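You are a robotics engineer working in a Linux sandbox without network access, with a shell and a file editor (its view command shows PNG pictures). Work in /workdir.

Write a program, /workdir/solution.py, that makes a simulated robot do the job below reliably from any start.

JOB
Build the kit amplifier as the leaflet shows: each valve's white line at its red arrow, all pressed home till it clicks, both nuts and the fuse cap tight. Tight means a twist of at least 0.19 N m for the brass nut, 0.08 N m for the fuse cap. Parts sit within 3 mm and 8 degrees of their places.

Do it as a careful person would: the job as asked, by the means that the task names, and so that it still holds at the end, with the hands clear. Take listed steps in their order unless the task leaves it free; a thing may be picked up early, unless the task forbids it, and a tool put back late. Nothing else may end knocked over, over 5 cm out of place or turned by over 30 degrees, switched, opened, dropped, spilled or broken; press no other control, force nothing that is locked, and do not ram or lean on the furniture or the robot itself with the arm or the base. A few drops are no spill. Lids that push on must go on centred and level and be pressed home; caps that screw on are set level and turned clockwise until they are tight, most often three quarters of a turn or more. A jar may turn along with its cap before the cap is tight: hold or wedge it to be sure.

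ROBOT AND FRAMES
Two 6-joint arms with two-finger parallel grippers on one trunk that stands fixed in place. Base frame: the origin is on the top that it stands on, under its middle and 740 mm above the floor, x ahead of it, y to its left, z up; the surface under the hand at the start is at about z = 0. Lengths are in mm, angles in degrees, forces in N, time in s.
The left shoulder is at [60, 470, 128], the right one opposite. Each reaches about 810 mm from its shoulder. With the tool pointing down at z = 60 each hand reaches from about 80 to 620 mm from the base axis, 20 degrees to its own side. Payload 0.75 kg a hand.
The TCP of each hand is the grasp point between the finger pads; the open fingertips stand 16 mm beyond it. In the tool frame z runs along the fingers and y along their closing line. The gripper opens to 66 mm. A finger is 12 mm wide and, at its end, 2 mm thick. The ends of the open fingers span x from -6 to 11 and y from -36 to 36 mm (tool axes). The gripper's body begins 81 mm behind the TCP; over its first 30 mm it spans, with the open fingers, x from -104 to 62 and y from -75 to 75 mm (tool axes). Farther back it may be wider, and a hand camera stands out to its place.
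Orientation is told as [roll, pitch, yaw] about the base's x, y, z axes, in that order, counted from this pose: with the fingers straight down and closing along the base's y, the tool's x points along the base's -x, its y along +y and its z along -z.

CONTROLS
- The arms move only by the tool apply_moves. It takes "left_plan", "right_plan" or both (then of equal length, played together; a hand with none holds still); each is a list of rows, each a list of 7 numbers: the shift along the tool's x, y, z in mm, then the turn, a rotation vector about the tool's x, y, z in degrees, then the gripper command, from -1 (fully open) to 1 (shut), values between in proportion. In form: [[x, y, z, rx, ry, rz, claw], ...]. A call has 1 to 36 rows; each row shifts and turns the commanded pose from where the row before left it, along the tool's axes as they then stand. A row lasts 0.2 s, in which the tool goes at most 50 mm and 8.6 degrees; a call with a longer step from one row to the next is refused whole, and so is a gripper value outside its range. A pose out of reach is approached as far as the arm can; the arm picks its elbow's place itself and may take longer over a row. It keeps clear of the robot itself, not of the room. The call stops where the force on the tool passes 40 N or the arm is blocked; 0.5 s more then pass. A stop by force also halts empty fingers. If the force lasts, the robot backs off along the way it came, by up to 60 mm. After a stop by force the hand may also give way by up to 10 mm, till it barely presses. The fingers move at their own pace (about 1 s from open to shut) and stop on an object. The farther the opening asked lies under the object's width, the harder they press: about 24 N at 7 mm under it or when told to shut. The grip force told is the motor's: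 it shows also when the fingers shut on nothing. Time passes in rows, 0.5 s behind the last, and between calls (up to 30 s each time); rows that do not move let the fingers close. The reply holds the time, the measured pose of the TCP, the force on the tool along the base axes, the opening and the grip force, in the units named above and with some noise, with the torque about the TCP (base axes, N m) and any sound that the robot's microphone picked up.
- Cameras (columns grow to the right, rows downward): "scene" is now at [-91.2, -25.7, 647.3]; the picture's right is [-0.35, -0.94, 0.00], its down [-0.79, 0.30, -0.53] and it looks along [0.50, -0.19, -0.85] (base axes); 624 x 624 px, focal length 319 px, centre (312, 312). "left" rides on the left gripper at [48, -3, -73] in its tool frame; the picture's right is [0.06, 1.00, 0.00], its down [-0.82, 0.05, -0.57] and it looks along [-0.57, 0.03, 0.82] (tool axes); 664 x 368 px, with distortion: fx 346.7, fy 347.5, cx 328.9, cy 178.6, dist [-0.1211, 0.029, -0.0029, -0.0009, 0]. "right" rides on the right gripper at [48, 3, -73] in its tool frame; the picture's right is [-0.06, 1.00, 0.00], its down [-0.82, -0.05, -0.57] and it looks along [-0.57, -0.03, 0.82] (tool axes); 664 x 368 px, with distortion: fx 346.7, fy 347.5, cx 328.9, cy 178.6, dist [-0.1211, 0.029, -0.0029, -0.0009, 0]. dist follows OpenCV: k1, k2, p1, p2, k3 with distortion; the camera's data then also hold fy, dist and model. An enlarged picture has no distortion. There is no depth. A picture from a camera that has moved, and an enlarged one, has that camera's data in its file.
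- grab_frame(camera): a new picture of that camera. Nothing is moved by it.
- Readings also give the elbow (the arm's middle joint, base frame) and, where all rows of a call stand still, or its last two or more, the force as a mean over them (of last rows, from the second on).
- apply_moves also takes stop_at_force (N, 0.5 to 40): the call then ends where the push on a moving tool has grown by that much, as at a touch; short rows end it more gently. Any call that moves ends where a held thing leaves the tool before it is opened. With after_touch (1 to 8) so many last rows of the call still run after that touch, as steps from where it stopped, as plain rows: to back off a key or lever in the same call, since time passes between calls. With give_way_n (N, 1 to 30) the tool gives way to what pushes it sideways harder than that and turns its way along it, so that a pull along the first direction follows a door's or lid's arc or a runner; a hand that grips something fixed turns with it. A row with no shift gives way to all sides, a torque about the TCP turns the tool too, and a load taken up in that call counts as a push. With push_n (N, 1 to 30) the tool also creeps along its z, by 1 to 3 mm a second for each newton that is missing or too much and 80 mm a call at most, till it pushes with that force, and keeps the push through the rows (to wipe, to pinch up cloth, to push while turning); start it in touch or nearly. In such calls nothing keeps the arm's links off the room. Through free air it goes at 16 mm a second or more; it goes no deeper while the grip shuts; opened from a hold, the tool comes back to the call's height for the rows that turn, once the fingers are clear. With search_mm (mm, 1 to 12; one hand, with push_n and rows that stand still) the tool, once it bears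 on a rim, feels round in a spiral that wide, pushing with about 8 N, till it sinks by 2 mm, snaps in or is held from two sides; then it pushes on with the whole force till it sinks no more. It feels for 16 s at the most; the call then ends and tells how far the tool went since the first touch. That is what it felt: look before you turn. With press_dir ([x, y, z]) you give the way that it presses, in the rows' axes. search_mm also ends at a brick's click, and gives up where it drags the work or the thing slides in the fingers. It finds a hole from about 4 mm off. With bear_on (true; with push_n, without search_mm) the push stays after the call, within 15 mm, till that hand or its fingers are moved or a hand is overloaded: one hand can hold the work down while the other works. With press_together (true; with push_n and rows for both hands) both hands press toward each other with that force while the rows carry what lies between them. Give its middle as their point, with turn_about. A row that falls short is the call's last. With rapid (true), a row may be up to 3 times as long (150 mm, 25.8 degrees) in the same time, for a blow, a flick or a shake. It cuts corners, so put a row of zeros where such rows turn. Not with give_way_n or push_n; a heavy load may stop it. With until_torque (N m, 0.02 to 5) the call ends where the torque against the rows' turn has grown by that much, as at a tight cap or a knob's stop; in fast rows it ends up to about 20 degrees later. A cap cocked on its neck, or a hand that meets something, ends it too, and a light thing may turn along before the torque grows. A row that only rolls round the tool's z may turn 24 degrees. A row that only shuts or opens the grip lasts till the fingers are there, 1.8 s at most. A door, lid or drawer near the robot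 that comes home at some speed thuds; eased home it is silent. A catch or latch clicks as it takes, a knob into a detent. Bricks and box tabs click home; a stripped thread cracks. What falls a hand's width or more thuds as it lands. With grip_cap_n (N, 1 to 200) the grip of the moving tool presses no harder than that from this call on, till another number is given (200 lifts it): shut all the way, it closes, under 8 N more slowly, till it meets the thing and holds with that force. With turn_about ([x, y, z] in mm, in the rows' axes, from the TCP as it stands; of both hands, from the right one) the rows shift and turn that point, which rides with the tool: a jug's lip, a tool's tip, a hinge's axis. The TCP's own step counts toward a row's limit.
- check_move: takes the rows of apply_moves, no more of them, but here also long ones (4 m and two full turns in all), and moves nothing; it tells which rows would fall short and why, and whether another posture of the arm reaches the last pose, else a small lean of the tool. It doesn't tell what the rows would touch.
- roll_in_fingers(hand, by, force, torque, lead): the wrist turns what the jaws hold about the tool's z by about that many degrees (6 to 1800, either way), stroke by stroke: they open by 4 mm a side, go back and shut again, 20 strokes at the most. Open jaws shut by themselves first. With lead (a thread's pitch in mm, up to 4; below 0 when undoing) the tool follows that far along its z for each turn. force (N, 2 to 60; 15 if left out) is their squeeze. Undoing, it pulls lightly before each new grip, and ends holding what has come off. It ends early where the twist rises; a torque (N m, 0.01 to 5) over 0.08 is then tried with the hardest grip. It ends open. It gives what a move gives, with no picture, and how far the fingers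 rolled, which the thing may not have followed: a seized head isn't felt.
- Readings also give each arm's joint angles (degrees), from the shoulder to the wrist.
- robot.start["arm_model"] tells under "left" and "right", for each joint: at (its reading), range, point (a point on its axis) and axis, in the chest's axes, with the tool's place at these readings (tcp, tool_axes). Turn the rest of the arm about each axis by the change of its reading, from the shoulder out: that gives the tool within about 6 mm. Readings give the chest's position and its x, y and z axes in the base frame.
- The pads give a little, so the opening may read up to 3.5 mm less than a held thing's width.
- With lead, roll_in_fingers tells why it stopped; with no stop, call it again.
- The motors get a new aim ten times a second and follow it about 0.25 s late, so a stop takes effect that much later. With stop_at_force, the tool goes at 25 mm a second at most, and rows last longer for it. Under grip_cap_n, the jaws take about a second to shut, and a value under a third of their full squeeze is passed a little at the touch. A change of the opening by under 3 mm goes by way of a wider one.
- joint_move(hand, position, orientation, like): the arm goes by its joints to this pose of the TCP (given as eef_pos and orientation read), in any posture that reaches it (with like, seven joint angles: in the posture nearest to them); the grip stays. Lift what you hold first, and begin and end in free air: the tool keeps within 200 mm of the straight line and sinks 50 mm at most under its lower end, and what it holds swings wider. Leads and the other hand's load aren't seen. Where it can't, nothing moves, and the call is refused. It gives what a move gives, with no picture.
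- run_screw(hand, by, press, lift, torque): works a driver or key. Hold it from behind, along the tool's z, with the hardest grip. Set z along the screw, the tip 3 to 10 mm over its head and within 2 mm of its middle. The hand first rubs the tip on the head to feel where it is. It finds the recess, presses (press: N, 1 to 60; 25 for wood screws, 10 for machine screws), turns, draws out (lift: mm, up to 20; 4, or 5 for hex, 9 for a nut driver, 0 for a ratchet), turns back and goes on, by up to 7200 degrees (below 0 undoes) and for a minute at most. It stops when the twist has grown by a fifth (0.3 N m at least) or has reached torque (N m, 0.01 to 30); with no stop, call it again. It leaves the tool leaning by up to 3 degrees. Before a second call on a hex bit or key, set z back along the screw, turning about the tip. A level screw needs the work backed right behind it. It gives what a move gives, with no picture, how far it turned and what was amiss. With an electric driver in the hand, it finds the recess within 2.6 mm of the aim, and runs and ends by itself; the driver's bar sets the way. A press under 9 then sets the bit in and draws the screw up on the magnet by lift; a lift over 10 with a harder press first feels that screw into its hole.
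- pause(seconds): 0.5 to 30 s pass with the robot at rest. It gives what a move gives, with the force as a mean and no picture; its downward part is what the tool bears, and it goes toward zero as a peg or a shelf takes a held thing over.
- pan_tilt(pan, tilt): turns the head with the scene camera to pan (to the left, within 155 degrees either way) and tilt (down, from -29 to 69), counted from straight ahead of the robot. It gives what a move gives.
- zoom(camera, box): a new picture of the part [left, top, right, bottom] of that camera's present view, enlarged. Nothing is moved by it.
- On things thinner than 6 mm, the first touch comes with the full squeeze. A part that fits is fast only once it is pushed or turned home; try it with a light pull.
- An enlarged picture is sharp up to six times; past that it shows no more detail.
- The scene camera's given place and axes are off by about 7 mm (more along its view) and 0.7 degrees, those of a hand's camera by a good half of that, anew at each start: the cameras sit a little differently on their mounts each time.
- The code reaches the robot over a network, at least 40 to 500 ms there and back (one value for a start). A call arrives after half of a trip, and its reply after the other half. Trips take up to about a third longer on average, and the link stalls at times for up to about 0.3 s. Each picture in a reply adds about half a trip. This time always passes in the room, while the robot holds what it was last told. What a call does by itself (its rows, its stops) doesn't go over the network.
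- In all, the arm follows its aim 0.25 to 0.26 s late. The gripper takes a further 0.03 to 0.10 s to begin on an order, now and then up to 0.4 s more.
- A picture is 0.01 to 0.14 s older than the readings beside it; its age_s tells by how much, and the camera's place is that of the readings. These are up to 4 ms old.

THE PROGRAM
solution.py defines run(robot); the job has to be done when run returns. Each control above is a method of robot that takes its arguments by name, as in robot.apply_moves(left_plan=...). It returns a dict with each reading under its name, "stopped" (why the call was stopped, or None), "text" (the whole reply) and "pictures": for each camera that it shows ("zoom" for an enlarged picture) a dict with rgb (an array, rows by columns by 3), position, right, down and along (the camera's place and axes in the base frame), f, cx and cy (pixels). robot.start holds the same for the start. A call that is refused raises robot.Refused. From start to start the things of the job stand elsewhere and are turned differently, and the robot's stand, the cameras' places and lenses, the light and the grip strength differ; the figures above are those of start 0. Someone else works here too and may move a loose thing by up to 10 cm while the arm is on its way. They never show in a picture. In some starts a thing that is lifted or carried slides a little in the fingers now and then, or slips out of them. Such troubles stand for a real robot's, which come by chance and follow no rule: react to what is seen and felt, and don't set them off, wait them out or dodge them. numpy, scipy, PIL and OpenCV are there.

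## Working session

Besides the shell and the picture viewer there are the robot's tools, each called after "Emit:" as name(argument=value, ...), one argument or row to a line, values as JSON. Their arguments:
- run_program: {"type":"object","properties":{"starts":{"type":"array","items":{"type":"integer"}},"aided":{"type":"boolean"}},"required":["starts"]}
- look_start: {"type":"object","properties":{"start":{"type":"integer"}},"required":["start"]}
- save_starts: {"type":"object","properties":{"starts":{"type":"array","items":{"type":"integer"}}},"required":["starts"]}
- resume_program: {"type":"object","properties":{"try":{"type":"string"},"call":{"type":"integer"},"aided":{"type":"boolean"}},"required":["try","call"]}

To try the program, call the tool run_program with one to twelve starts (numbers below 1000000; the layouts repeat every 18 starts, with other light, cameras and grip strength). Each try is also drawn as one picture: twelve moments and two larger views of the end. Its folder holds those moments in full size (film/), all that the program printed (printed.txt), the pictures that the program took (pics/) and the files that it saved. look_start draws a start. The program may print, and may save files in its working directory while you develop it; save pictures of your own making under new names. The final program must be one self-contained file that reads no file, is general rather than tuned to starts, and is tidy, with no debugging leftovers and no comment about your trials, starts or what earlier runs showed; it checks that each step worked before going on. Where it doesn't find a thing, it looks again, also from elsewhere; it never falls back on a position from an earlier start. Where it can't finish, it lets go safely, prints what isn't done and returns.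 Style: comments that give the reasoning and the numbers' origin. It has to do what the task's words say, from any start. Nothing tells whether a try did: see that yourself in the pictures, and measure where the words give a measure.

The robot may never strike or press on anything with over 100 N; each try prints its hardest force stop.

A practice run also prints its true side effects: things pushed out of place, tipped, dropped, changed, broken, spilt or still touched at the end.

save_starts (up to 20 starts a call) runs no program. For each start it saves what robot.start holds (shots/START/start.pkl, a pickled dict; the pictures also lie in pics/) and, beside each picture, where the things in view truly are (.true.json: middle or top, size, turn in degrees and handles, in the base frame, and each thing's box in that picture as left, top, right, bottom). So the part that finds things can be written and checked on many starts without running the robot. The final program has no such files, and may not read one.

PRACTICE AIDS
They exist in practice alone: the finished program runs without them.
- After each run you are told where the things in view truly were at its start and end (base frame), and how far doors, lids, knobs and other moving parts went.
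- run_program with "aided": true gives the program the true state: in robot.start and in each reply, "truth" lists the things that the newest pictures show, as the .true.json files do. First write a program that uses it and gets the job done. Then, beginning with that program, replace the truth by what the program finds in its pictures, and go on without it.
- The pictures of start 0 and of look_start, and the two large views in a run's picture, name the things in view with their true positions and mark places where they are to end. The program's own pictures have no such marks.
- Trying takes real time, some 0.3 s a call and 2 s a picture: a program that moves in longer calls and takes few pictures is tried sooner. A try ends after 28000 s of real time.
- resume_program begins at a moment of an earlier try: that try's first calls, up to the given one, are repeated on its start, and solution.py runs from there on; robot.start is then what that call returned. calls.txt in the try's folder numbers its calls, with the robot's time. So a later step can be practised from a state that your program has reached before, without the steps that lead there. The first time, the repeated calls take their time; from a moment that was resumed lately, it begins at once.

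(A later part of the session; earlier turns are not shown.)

View /workdir/tmp/v.png

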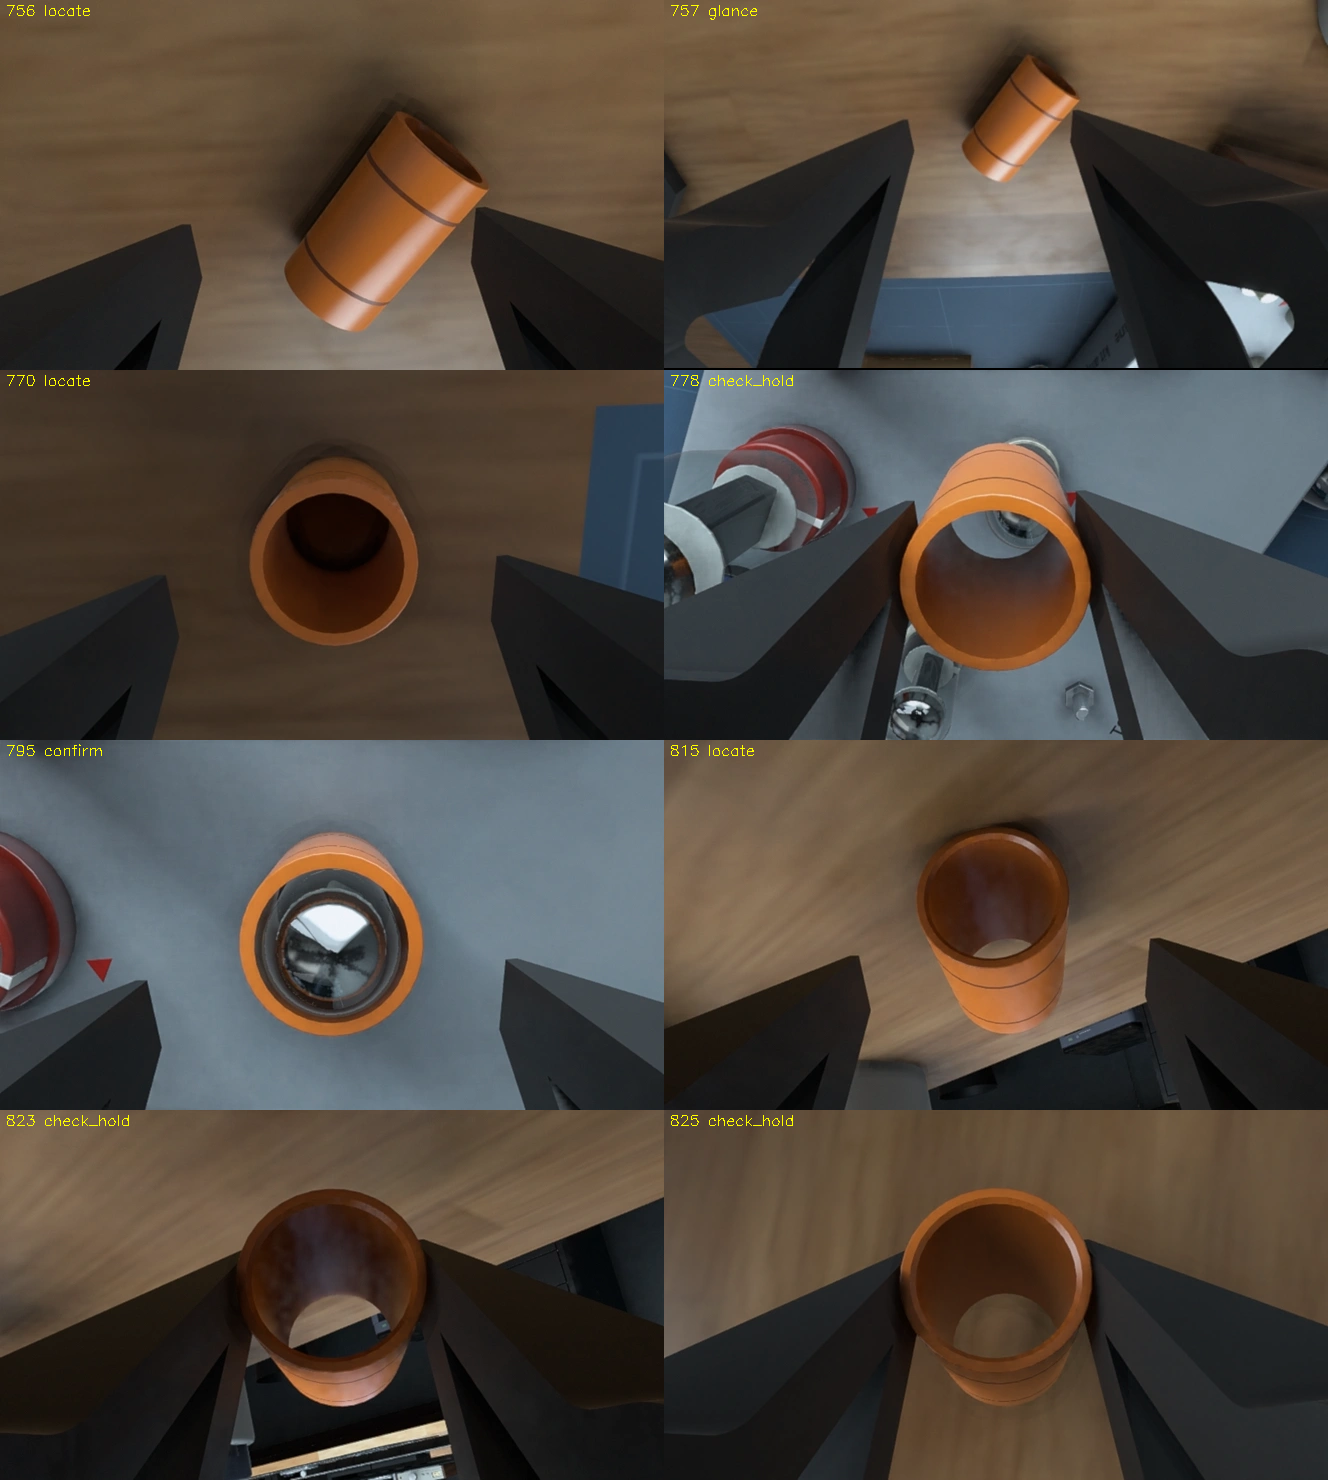

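```bash
cd /workdir && wc -l src/* && cp -r src tmp/src_c14
```

```text
   139 src/10_geometry.py
   237 src/20_edges.py
    87 src/30_chassis.py
   138 src/35_parts.py
    58 src/37_furniture.py
   373 src/38_finding.py
   419 src/40_arm.py
    83 src/50_room.py
   338 src/60_bench.py
   301 src/70_plan.py
   467 src/75_handling.py
   169 src/80_job.py
  2809 total
```

```bash
cd /workdir && cat src/80_job.py
```

```text
# ---------------------------------------------------------------------------------------------
# The job
# ---------------------------------------------------------------------------------------------

def steps():
    """The leaflet's steps in their order: a kind of part and its places."""
    listed = [(TRANSFORMER, STUDS, 50, [108]), (NUT, STUDS, 99.8, [108]),
              (CAPACITOR, CAPACITOR_SOCKETS, 50.5, [58.7]), (RECTIFIER, [RECTIFIER_SOCKET], 50.5, [60.7]),
              (SMALL_VALVE, SMALL_SOCKETS, 50.5, [57.7]), (SHIELD, SMALL_SOCKETS, 50, [108, 57.7]),
              (POWER_VALVE, POWER_SOCKETS, 50.5, [60.7]), (FUSE, [FUSE_HOLDER], 54, [68]),
              (FUSE_CAP, [FUSE_HOLDER], 63, [86, 68]), (JEWEL, [LAMP], 51.5, [59.7]), (KNOB, SHAFTS, 53, [64.3])]
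    return [Step(kind, [Place(kind, at, foot, rims) for at in places]) for kind, places, foot, rims in listed]


class Step:
    """The places still to be filled with a kind of part, and the mounted parts that are still to
    be screwed down or pressed home."""

    def __init__(self, kind, places):
        self.kind, self.places, self.slack = kind, places, []

    @property
    def done(self):
        return not self.places and not self.slack


class Job:
    def __init__(self, robot):
        self.bench, self.steps, self.mishaps = Bench(robot), steps(), (Trouble, robot.Refused)

    def build(self):
        self.bench.calibrate()
        self.bench.survey()
        for step in self.steps:
            self.bench.whim, troubles, upset = 0.0, 0, False
            while not step.done:
                try:
                    if upset:
                        self.recover(step)
                    upset = False
                    self.advance(step)
                except self.mishaps as trouble:
                    print(f"{step.kind.name}: {trouble}")
                    self.bench.whim, troubles, upset = troubles, troubles + 1, True
                    if troubles > 11:
                        return

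    def withdraw(self):
        """Leaves both hands empty and out of the way, and tells what isn't done."""
        left = [step for step in self.steps if not step.done]
        for arm in self.bench.arms:
            for _ in range(3):
                try:
                    if left:
                        self.empty(arm, left[0])
                    self.bench.park(arm)
                    break
                except self.mishaps as trouble:
                    print(f"{arm.name} hand: {trouble}")
        for step in left:
            print(f"Not done: {step.kind.name}")

    def advance(self, step):
        """Makes a mounted part fast, or else mounts the next."""
        bench, kind = self.bench, step.kind
        if step.slack:
            self.make_fast(step.slack[0], step)
        else:
            if not any(part.kind is kind for part in bench.loose):
                bench.search(kind)
            parts = [part for part in bench.loose if part.kind is kind]
            part, place, way = Planner(bench, kind).choose(parts, step.places)
            self.deliver(part, place, way)
            step.places.remove(place)
            # A shield can rock its valve loose unheard, since only a call's last sound is told.
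            covered = [other for other in bench.mounted if other.kind is SMALL_VALVE
                       and kind is SHIELD and length((other.seat - part.seat)[:2, 3]) < 1]
            if kind in THREADS or kind in LATCHED and not part.clicked:
                step.slack += covered + [part]
            step.slack += covered
        for arm in bench.arms if not step.slack else ():
            # What has popped isn't told, so all that stood near is pressed, the shields first.
            near = [part for part in bench.parts() if part in bench.mounted and part.kind in LATCHED
                    and any(length((part.centre - at)[:2]) < 70 for at in arm.pops)]
            step.slack += sorted(near, key=lambda part: part.kind is not SHIELD)
            arm.pops = []

    def make_fast(self, part, step):
        """Screws a mounted part down or presses it home, with the hand that does so best."""
        bench = self.bench
        bench.parts()
        planner = Planner(bench, part.kind)
        plan = planner.stroke if part.kind in THREADS else planner.prod
        (cost, *how), arm = min(((plan(arm, part), arm) for arm in bench.arms), key=lambda way: way[0][0])
        if cost > 100:
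            raise Trouble(f"no hand can get at the {part.kind.name}")
        if part.kind in THREADS:
            height, seated = 0.0, Handler(bench, arm).tighten(part, *how)
        else:
            height = Handler(bench, arm).press_home(part, *how)
            seated = part.clicked or height < 3 and (part.kind not in KEYED or part.kind is not step.kind)
        if not seated and part.kind is not step.kind:
            raise Trouble(f"the {part.kind.name} has come out")
        step.slack.pop(0)
        if not seated:
            # It is gone, stands on a rim, or its key is turned: it has to be put in anew.
            bench.mounted.remove(part)
            bench.loose.append(Part(part.kind, lifted(part.pose, height)))
            bench.lost[part.kind] = part.centre
            step.places.append(part.place)
            raise Trouble(f"the {part.kind.name} is not seated")

    def deliver(self, part, place, way):
        """Takes a part to its place, by way of the table where it needs another hand or grasp."""
        bench, kind = self.bench, part.kind
        for moves in range(16):
            if np.isinf(way[0]) or moves > 9 and not way[1].load:
                break
            _, arm, grasp, opening, stand = way
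            handler = Handler(bench, arm)
            if not arm.load:
                if handler.pick(part, grasp, opening) and kind in BASES:
                    handler.find_line()
            elif stand is not None:
                handler.set_down(stand)
            elif handler.mount(place):
                return
            direct = not arm.load or part.marked or kind not in KEYED
            way = Planner(bench, kind).best(part, place, [arm] if arm.load else bench.arms, direct)
        if not part.upright and all(arm.load is not part for arm in bench.arms):
            # What was taken for a fallen part may be something else.
            bench.loose.remove(part)
            bench.lookalikes.append(part)
        raise Trouble("no way is found to take it to its place")

    def recover(self, step):
        """Empties the hands and maps the table anew."""
        for arm in self.bench.arms:
            self.empty(arm, step)
        self.bench.survey()

    def empty(self, arm, step):
        """Puts down what a hand still holds, and draws the open hand back."""
        bench, handler, part = self.bench, Handler(self.bench, arm), arm.load
        if part and handler.holds():
            arm.rise(20)
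            way = Planner(bench, part.kind).best(part, step.places[0], [arm], direct=False)
            if np.isfinite(way[0]):
                return handler.set_down(way[4])
            # With nowhere to take it, it is at least lowered till it bears on something.
            for _ in range(2):
                arm.press(4, 25)
        if part:
            bench.loose.remove(part)
            bench.lost[part.kind], arm.load = handler.held[:3, 3], None
        if arm.claw == 1:
            arm.jaws(arm.width + 14)
            arm.line(backed(arm.pose, 35), 9)


def run(robot):
    job = Job(robot)
    try:
        job.build()
    except job.mishaps as trouble:
        print(f"Stopping: {trouble}")
    job.withdraw()
```

```bash
cd /workdir && cat src/75_handling.py
```

```text
# ---------------------------------------------------------------------------------------------
# Taking, showing, plugging in and screwing down
# ---------------------------------------------------------------------------------------------

# The samples of an enlarged picture share the shape's own errors, so a spread has to be ten
# times tighter to keep its weight against them.
ENLARGED = 0.1
LATCHED = CAPACITOR, RECTIFIER, SMALL_VALVE, SHIELD, POWER_VALVE, JEWEL, KNOB
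# Where a hole is tried for, along the tool's x and y. It takes a part from about 1.4 mm off, and
# a part's foot is least well known along x, the way it can swing between the pads.
ASIDES = (0, 0), (1.6, 0), (-1.6, 0), (0, 1.5), (0, -1.5), (3.6, 0), (-3.6, 0)
# The degrees that a part turns till it bears, its thread's pitch, and what counts as tight in N m.
THREADS = {NUT: (2160, 1.0, 0.19), FUSE_CAP: (720, 1.5, 0.08)}


class Handler:
    """What one arm does with parts."""

    def __init__(self, bench, arm):
        self.bench, self.arm = bench, arm

    @property
    def held(self):
        return self.arm.pose @ self.arm.hold

    def tool_for(self, pose):
        return pose @ inverse(self.arm.hold)

    def close_look(self, part, pose, spread, reach, camera=None):
        """An enlarged picture of a part that should be within reach mm of a pose, and its fit."""
        view = self.bench.look(camera or self.arm.name, put(pose, part.kind.points), reach + 4)
        return view, recognised(view, part.kind, pose, spread, self.bench.solids(part), reach)

    @staticmethod
    def follow_pointer(view, seen):
        """Turns a knob's pose to its pointer; returns whether that showed."""
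        degrees = pointer_turn(view, seen.pose) if seen.kind is KNOB else None
        if degrees is not None:
            seen.pose = seen.pose @ turn(2, degrees)
        return degrees is not None

    # Taking

    def locate(self, part):
        """Looks at a loose part from close by; returns whether it lies much as was thought."""
        bench, kind = self.bench, part.kind
        spread = (6, 6, 0.5, 0.2, 0.2, 0.1) if part.upright else (4, 4, 4, 4, 4, 0.1)
        view, seen = self.close_look(part, part.pose, ENLARGED * np.array(spread), 12)
        if lean(part.pose) > 40:
            seen.pose = rested(kind, seen.pose, view.eye, bench.supports())
        if not part.upright and seen.score < 0.52:
            # From afar a fallen part may have been taken for lying otherwise.
            whole, zone = bench.glance(self.arm), np.repeat(part.centre[:2], 2) + (-50, 50, -50, 50)
            score = sighting([whole], kind, seen.pose, FALLEN, bench.solids(part)).score
            for other in find_parts([whole], {kind: 1}, zone, bench.supports(), bench.racks,
                                    bench.parts(part), bench.level(part.centre)):
                seen = other if other.score > score + 0.05 or seen.score < 0.36 else seen
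        if seen.score < (0.5 if kind in (FUSE_CAP, KNOB, NUT, JEWEL) and part.upright else 0.36):
            self.seek_nearby(part, glimpsed=seen.score > 0.2)
            raise Trouble(f"the {kind.name} is not where it was seen")
        part.marked |= self.follow_pointer(view, seen)
        change = untwist(inverse(part.pose) @ seen.pose)
        part.pose = seen.pose
        return length(change[:3]) < 7 and length(change[3:]) < 10

    def seek_nearby(self, part, glimpsed):
        """Looks round for a part that may have been moved. What has shown a little like it at the
        old place gets one more look, from another side, and is then known as something else."""
        bench = self.bench
        bench.loose.remove(part)
        bench.lookalikes += [part] * part.doubted
        zone = np.repeat(part.centre[:2], 2) + (-120, 120, -120, 120)
        found = bench.adopt([bench.glance(self.arm)], {part.kind: 1}, zone)
        if not found and not part.doubted:
            (bench.loose if glimpsed else bench.lookalikes).append(part)
        for other in [part, *found]:
            other.doubted = length(other.centre - part.centre) < 20

    def pick(self, part, grasp, opening):
        """Takes a part up. Returns False, hands empty, if its grasp has to be chosen anew."""
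        bench, arm, kind = self.bench, self.arm, part.kind
        bench.take_turn(arm)
        arm.set_opening(opening)
        bench.travel(arm, backed(part.pose @ grasp, standoff(kind, grasp)))
        if not self.locate(part):
            return False
        tool = part.pose @ grasp
        if not arm.permits(tool, lift_off(arm, tool)):
            arm.barred.append(tool)
            return False
        arm.line(backed(tool, standoff(kind, grasp) - 7), 8)
        arm.settle(backed(tool, standoff(kind, grasp) - 7), 1.3)
        arm.line(tool, 6)
        arm.settle(tool, 1.0)
        if kind is FUSE and not part.upright:
            # The fingertips have to reach under its middle, 3 mm over the table: they touch that.
            arm.nudge_down(2)
        arm.jaws(0)
        # The pads centre the part between them; along and across them it stays where it was.
        miss = untwist(inverse(tool) @ arm.pose)
        arm.load, arm.hold = part, shift(-miss[0], 0, -miss[2]) @ inverse(grasp)
        self.feel_hold()
        pops = list(arm.pops)
        arm.line(lift_off(arm, arm.pose), 6)
        # A part that is taken out of a socket pops, as it should.
        arm.pops = pops
        self.feel_hold()
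        part.strained = not part.upright
        if part.strained:
            self.check_hold()
        return True

    def holds(self):
        """The pads give by up to 3.5 mm; a part that is caught askew reads wider."""
        arm = self.arm
        return -5 < arm.width - girth(arm.load.kind, inverse(arm.hold)) < 6 and arm.width > 2

    def feel_hold(self):
        if not self.holds():
            raise Trouble(f"the fingers do not hold the {self.arm.load.kind.name}")

    def hold_spread(self, loose):
        """The covariance of a held part's pose. Between the soft pads it can slide along x and z
        and tip about x and y."""
        about = inverse(self.arm.hold) @ shift(z=8)
        _, slopes = derivative(lambda x: untwist(about @ twist(x) @ inverse(about)), np.zeros(6))
        spread = ENLARGED * (np.array([2, 0.8, 1.5, 3, 4, 0.3]) + np.repeat([loose, 0], 3))
        return slopes @ np.diag(spread ** 2) @ slopes.T

    def check_hold(self):
        """Sees how the part lies in the fingers. It may have slid down, or have been pushed up.
        Held level, pressed on or caught by its edge, it may also have swung far about the pads.
        Things behind it can look alike, most of all through glass, so the farther off a fit lies,
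        the better it has to be. The fingers hide the fuse."""
        self.feel_hold()
        arm, part, spread = self.arm, self.arm.load, self.hold_spread(0)
        if part.kind is FUSE:
            return
        view, shifted = self.close_look(part, self.held, spread, 7)
        solids, pads = self.bench.solids(part), arm.pose @ shift(z=10)
        unmoved = sighting([view], part.kind, self.held, spread, solids)
        slides = range(-15 if part.strained else -3, 19, 3)
        seen, _ = max([(unmoved, 0), (shifted, 0.03 * length(shifted.centre - unmoved.centre)),
                       *regripped(view, part.kind, self.held, pads, slides, spread, solids)],
                      key=lambda fit: fit[0].score - fit[1])
        if seen.score < 0.45 and (part.strained or part.kind not in BASES):
            view, hold = self.bench.look(arm.name), inverse(pads) @ self.held
            swung = max((recognised(view, part.kind, pads @ turn(1, swing) @ shift(z=slide) @ hold, spread, solids, 5)
                         for swing in range(-78, 79, 12) for slide in (0, 10, 20)[:1 if part.kind in BASES else 3]),
                        key=lambda part: part.score)
            seen = swung if swung.score > max(seen.score + 0.08, 0.45) else seen
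        if seen.score > 0.35:
            part.marked |= self.follow_pointer(view, seen)
            arm.hold = inverse(arm.pose) @ seen.pose

    def find_line(self):
        """Turns a valve before the scene camera till two views agree on its white line.

        A gleam on the base looks like the line, but doesn't turn with the valve. One that is held
        at a steep slant can't be turned round, and is looked at after its next grasp.
        """
        bench, arm, part = self.bench, self.arm, self.arm.load
        if angle(arm.hold[:3, 2], -EZ) > 50:
            return
        poses = shift(260, np.sign(arm.shoulder[1]) * 230, 190) @ SPINS
        facings = np.array([heading(put(inverse(pose), bench.overview.eye)) for pose in poses])
        costs = bench.strain(arm, self.tool_for(poses))
        costs += abs(joints(arm.shoulder, self.tool_for(poses))[:, 5] - arm.q[5]) / 100
        contrasts, guess, part.marked = np.zeros((0, 360)), 270 if part.marked else None, False
        trusted = False
        while np.isfinite(costs).any() and angle(arm.hold[:3, 2], -EZ) < 65:
            if guess is None:
                unseen = np.isnan(contrasts).all(0)
                wanted = -(unseen & (abs(wrap(DEGREES - facings[:, None])) < 45)).sum(1) / 10
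            else:
                wanted = (wrap(facings - guess) / 15) ** 2
            k = np.nanargmin(costs + wanted)
            costs[abs(wrap(facings - facings[k])) < 25] = np.inf
            bench.travel(arm, self.tool_for(poses[k]))
            if not trusted:
                self.check_hold()
            self.feel_hold()
            view, seen = self.close_look(part, self.held, self.hold_spread(2), 8, "scene")
            trusted = seen.score > 0.33 and length((seen.pose - self.held)[:3, 3]) < 5
            if seen.score > 0.25:
                contrasts = np.vstack([contrasts, line_contrast(view, part.kind, seen.pose)])
                guess, confirmed = agreed_line(contrasts)
                if confirmed:
                    arm.hold, part.marked = arm.hold @ turn(2, guess + 90), True
                    return

    # Putting down

    def lower(self, pose, height, step):
        self.arm.line(self.tool_for(lifted(pose, height)), step, touching=True)

    def dip(self, pose, below, within=0.5):
        """Lets the held part's foot down through a pose, from 4 mm above; returns its height."""
        return self.arm.dip(self.tool_for(pose), self.arm.hold[:3, 3], 4, below, within)

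    def let_go(self, opening):
        """Opens before anything else moves: the latches give way to a light pull."""
        arm = self.arm
        distance = standoff(arm.load.kind, inverse(arm.hold))
        arm.jaws(opening)
        arm.load = None
        arm.line(backed(arm.pose, distance), 9)

    def set_down(self, pose):
        bench, arm, part = self.bench, self.arm, self.arm.load
        bench.travel(arm, self.tool_for(lifted(pose, 15)))
        self.check_hold()
        opening = Planner(bench, part.kind).table(arm, pose, inverse(arm.hold)[None, None], 15, part)[1]
        # The arm is soft: aiming 3 mm too low rests the part with a few newtons.
        self.dip(pose, 3, 2)
        self.feel_hold()
        part.pose = shift(*(self.held - pose)[:2, 3]) @ pose
        part.laid_out |= not part.upright
        self.let_go(max(opening[0, 0], arm.width + 8))

    # Mounting

    def sight_chassis(self):
        """The chassis as this hand sees it from where it is. The fingers and the parts hide much
        of it, so a poorer fit will do as long as it agrees with what is known."""
        bench, arm = self.bench, self.arm
        view = bench.look(arm.name)
        hiding = [arm.load.kind.solid(self.held)] if arm.load else []
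        for wide in (False, True):
            fit = bench.fit_chassis(view, wide, learn=False, hiding=hiding)
            off = length(untwist(inverse(bench.chassis) @ fit.pose)[:3])
            if fit.sound and off < 12 or fit.support > 0.28 and fit.hits > 14 and off < 3:
                return fit.pose
            if fit.count < 50:
                return bench.chassis
        raise Trouble("the chassis is not where it was seen")

    def wring(self, seat):
        """Works a tight plug home with small turns to and fro, which take over its friction. A
        leaning hand gives way sideways under the push and cants the plug, so each round aims
        against what the last one showed of that."""
        arm, lead, first = self.arm, np.zeros(2), len(self.arm.sounds)
        for _ in range(7):
            before = (self.held - seat)[:3, 3]
            if before[2] < -3 or "snap" in arm.sounds[first:] or not arm.synced:
                return
            lead = np.clip(lead - 0.7 * before[:2] * (length(before[:2]) > 2), -6, 6)
            goal = shift(*lead, before[2] - 1.5 * arm.give) @ seat
            arm.follow([arm.reach(self.tool_for(goal @ turn(2, degrees)))
                        for degrees in (6, 12, 6, 0, -6, -12, -6, 0)], touching=True)
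            after = (self.held - seat)[:3, 3]
            if before[2] - after[2] < 0.7 and (length(after[:2]) < 2.5 or after[2] > 7):
                return

    def insert(self, seat, place, may_search):
        """Lowers the held part over each rim and presses it home; returns whether it got there.

        A part that catches on a rim is tried all round the aim, with a light touch each time. The
        robot's own search comes last, as it can make a tall part swing in the fingers.
        """
        def height():
            return (self.held - seat)[2, 3]

        def heard(sound):
            return sound in arm.sounds[first:]

        def feel_in():
            reply = arm.press(8, 2, search_mm=5)
            return "two sides" in (reply["stopped"] or "") and length((self.held - seat)[:2, 3]) < 4

        def past(rim):
            return height() < rim - 2.5 or heard("snap")

        def coax(level):
            """Pushes on lightly, for as long as the part follows, till its foot is below a level."""
            for _ in range(6):
                before = height()
                if before < level or heard("snap") or not arm.synced:
                    return
                arm.nudge_down(min(before - level, 2.5) + 2)
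                if before - height() < 0.7:
                    return

        arm, kind, first = self.arm, place.kind, len(self.arm.sounds)
        arm.load.strained = True
        for rim in place.rims:
            for aside in ASIDES if arm.synced else ():
                aim = shift(*aside[0] * arm.pose[:2, 0] + aside[1] * arm.pose[:2, 1]) @ seat
                self.dip(lifted(aim, rim), min(4.5, arm.give))
                if kind is CAPACITOR and not heard("snap"):
                    self.wring(aim)
                else:
                    coax(rim - 2.5)
                if past(rim) or not arm.synced:
                    seat = aim
                    break
                if height() > rim + 2:
                    # It bears on the rim sooner than it should, so it hangs lower in the fingers.
                    arm.hold = inverse(arm.pose) @ lifted(self.held, rim - height())
                arm.undip(3)
            else:
                if arm.synced and may_search:
                    self.dip(lifted(seat, rim), min(3, arm.give))
            if not past(rim) and not (may_search and (feel_in() or past(rim))):
                return False
        if kind is SHIELD and arm.synced and not heard("snap"):
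            self.lower(seat, 1.5, 2)
        if kind is SHIELD and heard("pop") and height() < 6:
            # It has rocked its valve loose, which has to click again before the shield does.
            return True
        if arm.synced and not heard("snap"):
            self.lower(seat, -2.5, 2 if rim < 20 else 4)
        for _ in range(4):
            before = height()
            if heard("snap"):
                break
            arm.press(11 if kind in LATCHED else 6)
            if before - height() < 2:
                break
        if kind not in LATCHED:
            # A part that has slid in the fingers is home at another height: then its hole tells.
            return -2.5 < height() < 2.5 or feel_in() and height() < 8
        if not heard("snap"):
            feel_in()
        if not heard("snap"):
            arm.press(16)
        arm.load.clicked = heard("snap")
        return arm.load.clicked

    def mount(self, place):
        """Puts the held part in its place. Returns False, still holding it, if it has swung in the
        fingers, so that its way has to be chosen anew."""
        bench, arm, part, kind = self.bench, self.arm, self.arm.load, place.kind
        grasps = (SPINS @ inverse(arm.hold))[None]
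        costs, openings = Planner(bench, kind).at_place(arm, place, grasps, part)
        k = 0 if kind in KEYED else costs.argmin()
        clear, planned = place.rims[0] + 10, arm.hold
        bench.travel(arm, self.tool_for(lifted(bench.chassis @ place.seat @ SPINS[k], clear)))
        for attempt in range(3):
            self.check_hold()
            if angle(arm.hold[:3, 2], planned[:3, 2]) > 14:
                return False
            seat = self.sight_chassis() @ place.seat @ SPINS[k]
            if self.insert(seat, place, attempt > (kind is FUSE)):
                break
            self.lower(seat, clear, 5)
            arm.sync()
            if not self.holds():
                # It may have stayed behind because it was on its thread after all.
                break
        else:
            raise Trouble(f"the {kind.name} does not go home")
        self.let_go(max(openings[0, k], girth(kind, inverse(arm.hold)) + 5))
        self.confirm(part, place)
        return True

    def confirm(self, part, place):
        """Counts a part that was let go as mounted if it is seen to stand at its place."""
        bench, kind = self.bench, part.kind
        part.pose = bench.chassis @ place.seat
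        bench.fit_chassis(bench.look(self.arm.name), hiding=[part.solid])
        part.pose = seat = bench.chassis @ place.seat
        spread = ENLARGED * np.array([1.5, 1.5, 1.5, 4, 4, 0.1])
        view, seen = self.close_look(part, seat, spread, 4)
        if kind is FUSE and view.sample(view.project(put(seen.pose, 32 * EZ)), view.rgb).mean() < 30:
            # The empty holder's hole has the outline of the fuse's end, but that reads 50 and more.
            seen.score = 0.0
        off = put(inverse(seat), seen.centre) * (1, 1, 0)
        if kind in (CAPACITOR, *BASES) and seen.score > 0.45 and length(off) > 1.9 + 0.5 * part.reseats:
            # A latch also takes a tall part that leans, with its middle near the 3 mm allowed.
            part.pose = seat @ twist(np.r_[0, 0, 0, np.degrees(np.cross(EZ, off) / kind.middle[2])])
            part.reseats += 1
            raise Trouble(f"the {kind.name} stands askew")
        if seen.score < 0.4 and not part.clicked and kind not in (FUSE, *BASES):
            other = perched(view, kind, seat, bench.solids(part))
            if other.score > 0.55 and lean(other.pose) > 8:
                part.pose = other.pose
                raise Trouble(f"the {kind.name} leans on a rim")
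        bench.loose.remove(part)
        if seen.score < 0.3 and not part.clicked:
            bench.lost[kind] = part.centre
            raise Trouble(f"the {kind.name} is not at its place")
        part.place, part.seat = place, place.seat
        bench.mounted.append(part)

    def press_home(self, part, grasp):
        """Presses on a mounted part with the fingertips: on a shield's rim, else on its middle.
        Returns how far above its seat it then is."""
        bench, arm, pops = self.bench, self.arm, list(self.arm.pops)
        bench.take_turn(arm)
        bench.travel(arm, lifted(bench.chassis @ part.seat @ grasp, 18))
        tool = self.sight_chassis() @ part.seat @ grasp
        arm.set_opening(24.5 if part.kind is SHIELD else 0)
        # The least drag at the top can lever a part out of its latch: hence the shoulder alone.
        # If it pops all the same, the next push takes it in again.
        for depth in (6, 6, 8, 8, 11):
            first = len(arm.sounds)
            arm.sync()
            height = arm.dip(tool, 16 * EZ, 13, depth)
            arm.undip(16)
            sounds = [sound for sound in arm.sounds[first:] if sound in ("snap", "pop")]
            part.clicked = sounds[-1] == "snap" if sounds else part.clicked
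            if part.clicked:
                arm.pops = pops
                break
        return height

    def tighten(self, part, grasp, span, opening):
        """Screws a part down, stroke by stroke. Returns False if it isn't there to be gripped.

        The torque reads to 0.02 N m, so the aim is three times that above what counts as tight.
        """
        def tool(degrees, distance=0.0):
            return backed(pose @ turn(2, -degrees) @ grasp, distance)

        bench, arm, pose = self.bench, self.arm, self.bench.chassis @ part.seat
        (needed, pitch, tight), clear = THREADS[part.kind], standoff(part.kind, grasp)
        first, best, limit = 0.0, 0.0, max(part.turned, needed) + 360
        bench.take_turn(arm)
        arm.set_opening(opening)
        bench.travel(arm, tool(0, clear))
        # The wrist's own friction shows in its torque: that is felt in free air first.
        friction = np.mean([*map(arm.wind, arm.leading([arm.reach(tool(d, clear)) for d in range(3, 18, 3)]))])
        while True:
            # The chassis may have slid under the last stroke, and the hand may face away from it.
            seen = self.close_look(part, pose, ENLARGED * np.array([2, 2, 0.5, 0.2, 0.2, 0.1]), 5)[1]
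            if seen.score > 0.4:
                pose = shift(*(seen.pose - pose)[:2, 3]) @ pose
            arm.line(tool(first), 8)
            arm.settle(tool(first), 0.7)
            arm.jaws(0)
            if abs(arm.width - girth(part.kind, grasp)) > 5:
                return False
            gone, most = self.stroke(part, grasp, span - first, friction + tight + 0.06)
            part.turned, best = part.turned + gone, max(best, most - friction)
            part.seat = lifted(part.place.seat, -pitch * min(part.turned, needed) / 360)
            pose = lifted(pose, (bench.chassis @ part.seat - pose)[2, 3])
            arm.jaws(opening)
            arm.line(backed(arm.pose, clear), 9)
            if best > tight + 0.06 or part.turned > limit:
                break
            # The nut has eight flats: the next grip meets it just as this one did.
            last, first = first + gone, (first + gone) % 45 * (span > 80)
            arm.follow([arm.reach(tool(d, clear)) for d in np.linspace(last, first, int(gone / 22.5) + 3)])
        bench.calibration.loosen_chassis()
        if best < tight + 0.02:
            raise Trouble(f"the {part.kind.name} does not get tight")
        return True

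    def stroke(self, part, grasp, span, torque):
        """Turns a gripped part clockwise, pressing lightly, till the wrist bears a torque; returns
        the degrees gone and the most that it bore.

        On a part that is tight the pads slip and roll off it, dragging the chassis along. So the
        torque is read after each step, and the steps are short where it may be about to rise.
        """
        arm, near = self.arm, THREADS[part.kind][0] - 200 - part.turned
        about = lifted(arm.pose @ inverse(grasp), -1.5)
        degrees = [d for d in np.arange(7.5, span + 1, 7.5) if d % 45 == 0 or d > min(near, span - 7.5)]
        commands, most = arm.leading([arm.reach(about @ turn(2, -d) @ grasp) for d in degrees]), 0.0
        for gone, command in zip(degrees, commands):
            most = max(most, arm.wind(command))
            if most > torque or length((arm.pose @ inverse(grasp) - about)[:2, 3]) > 3.5:
                break
        return gone, most
```

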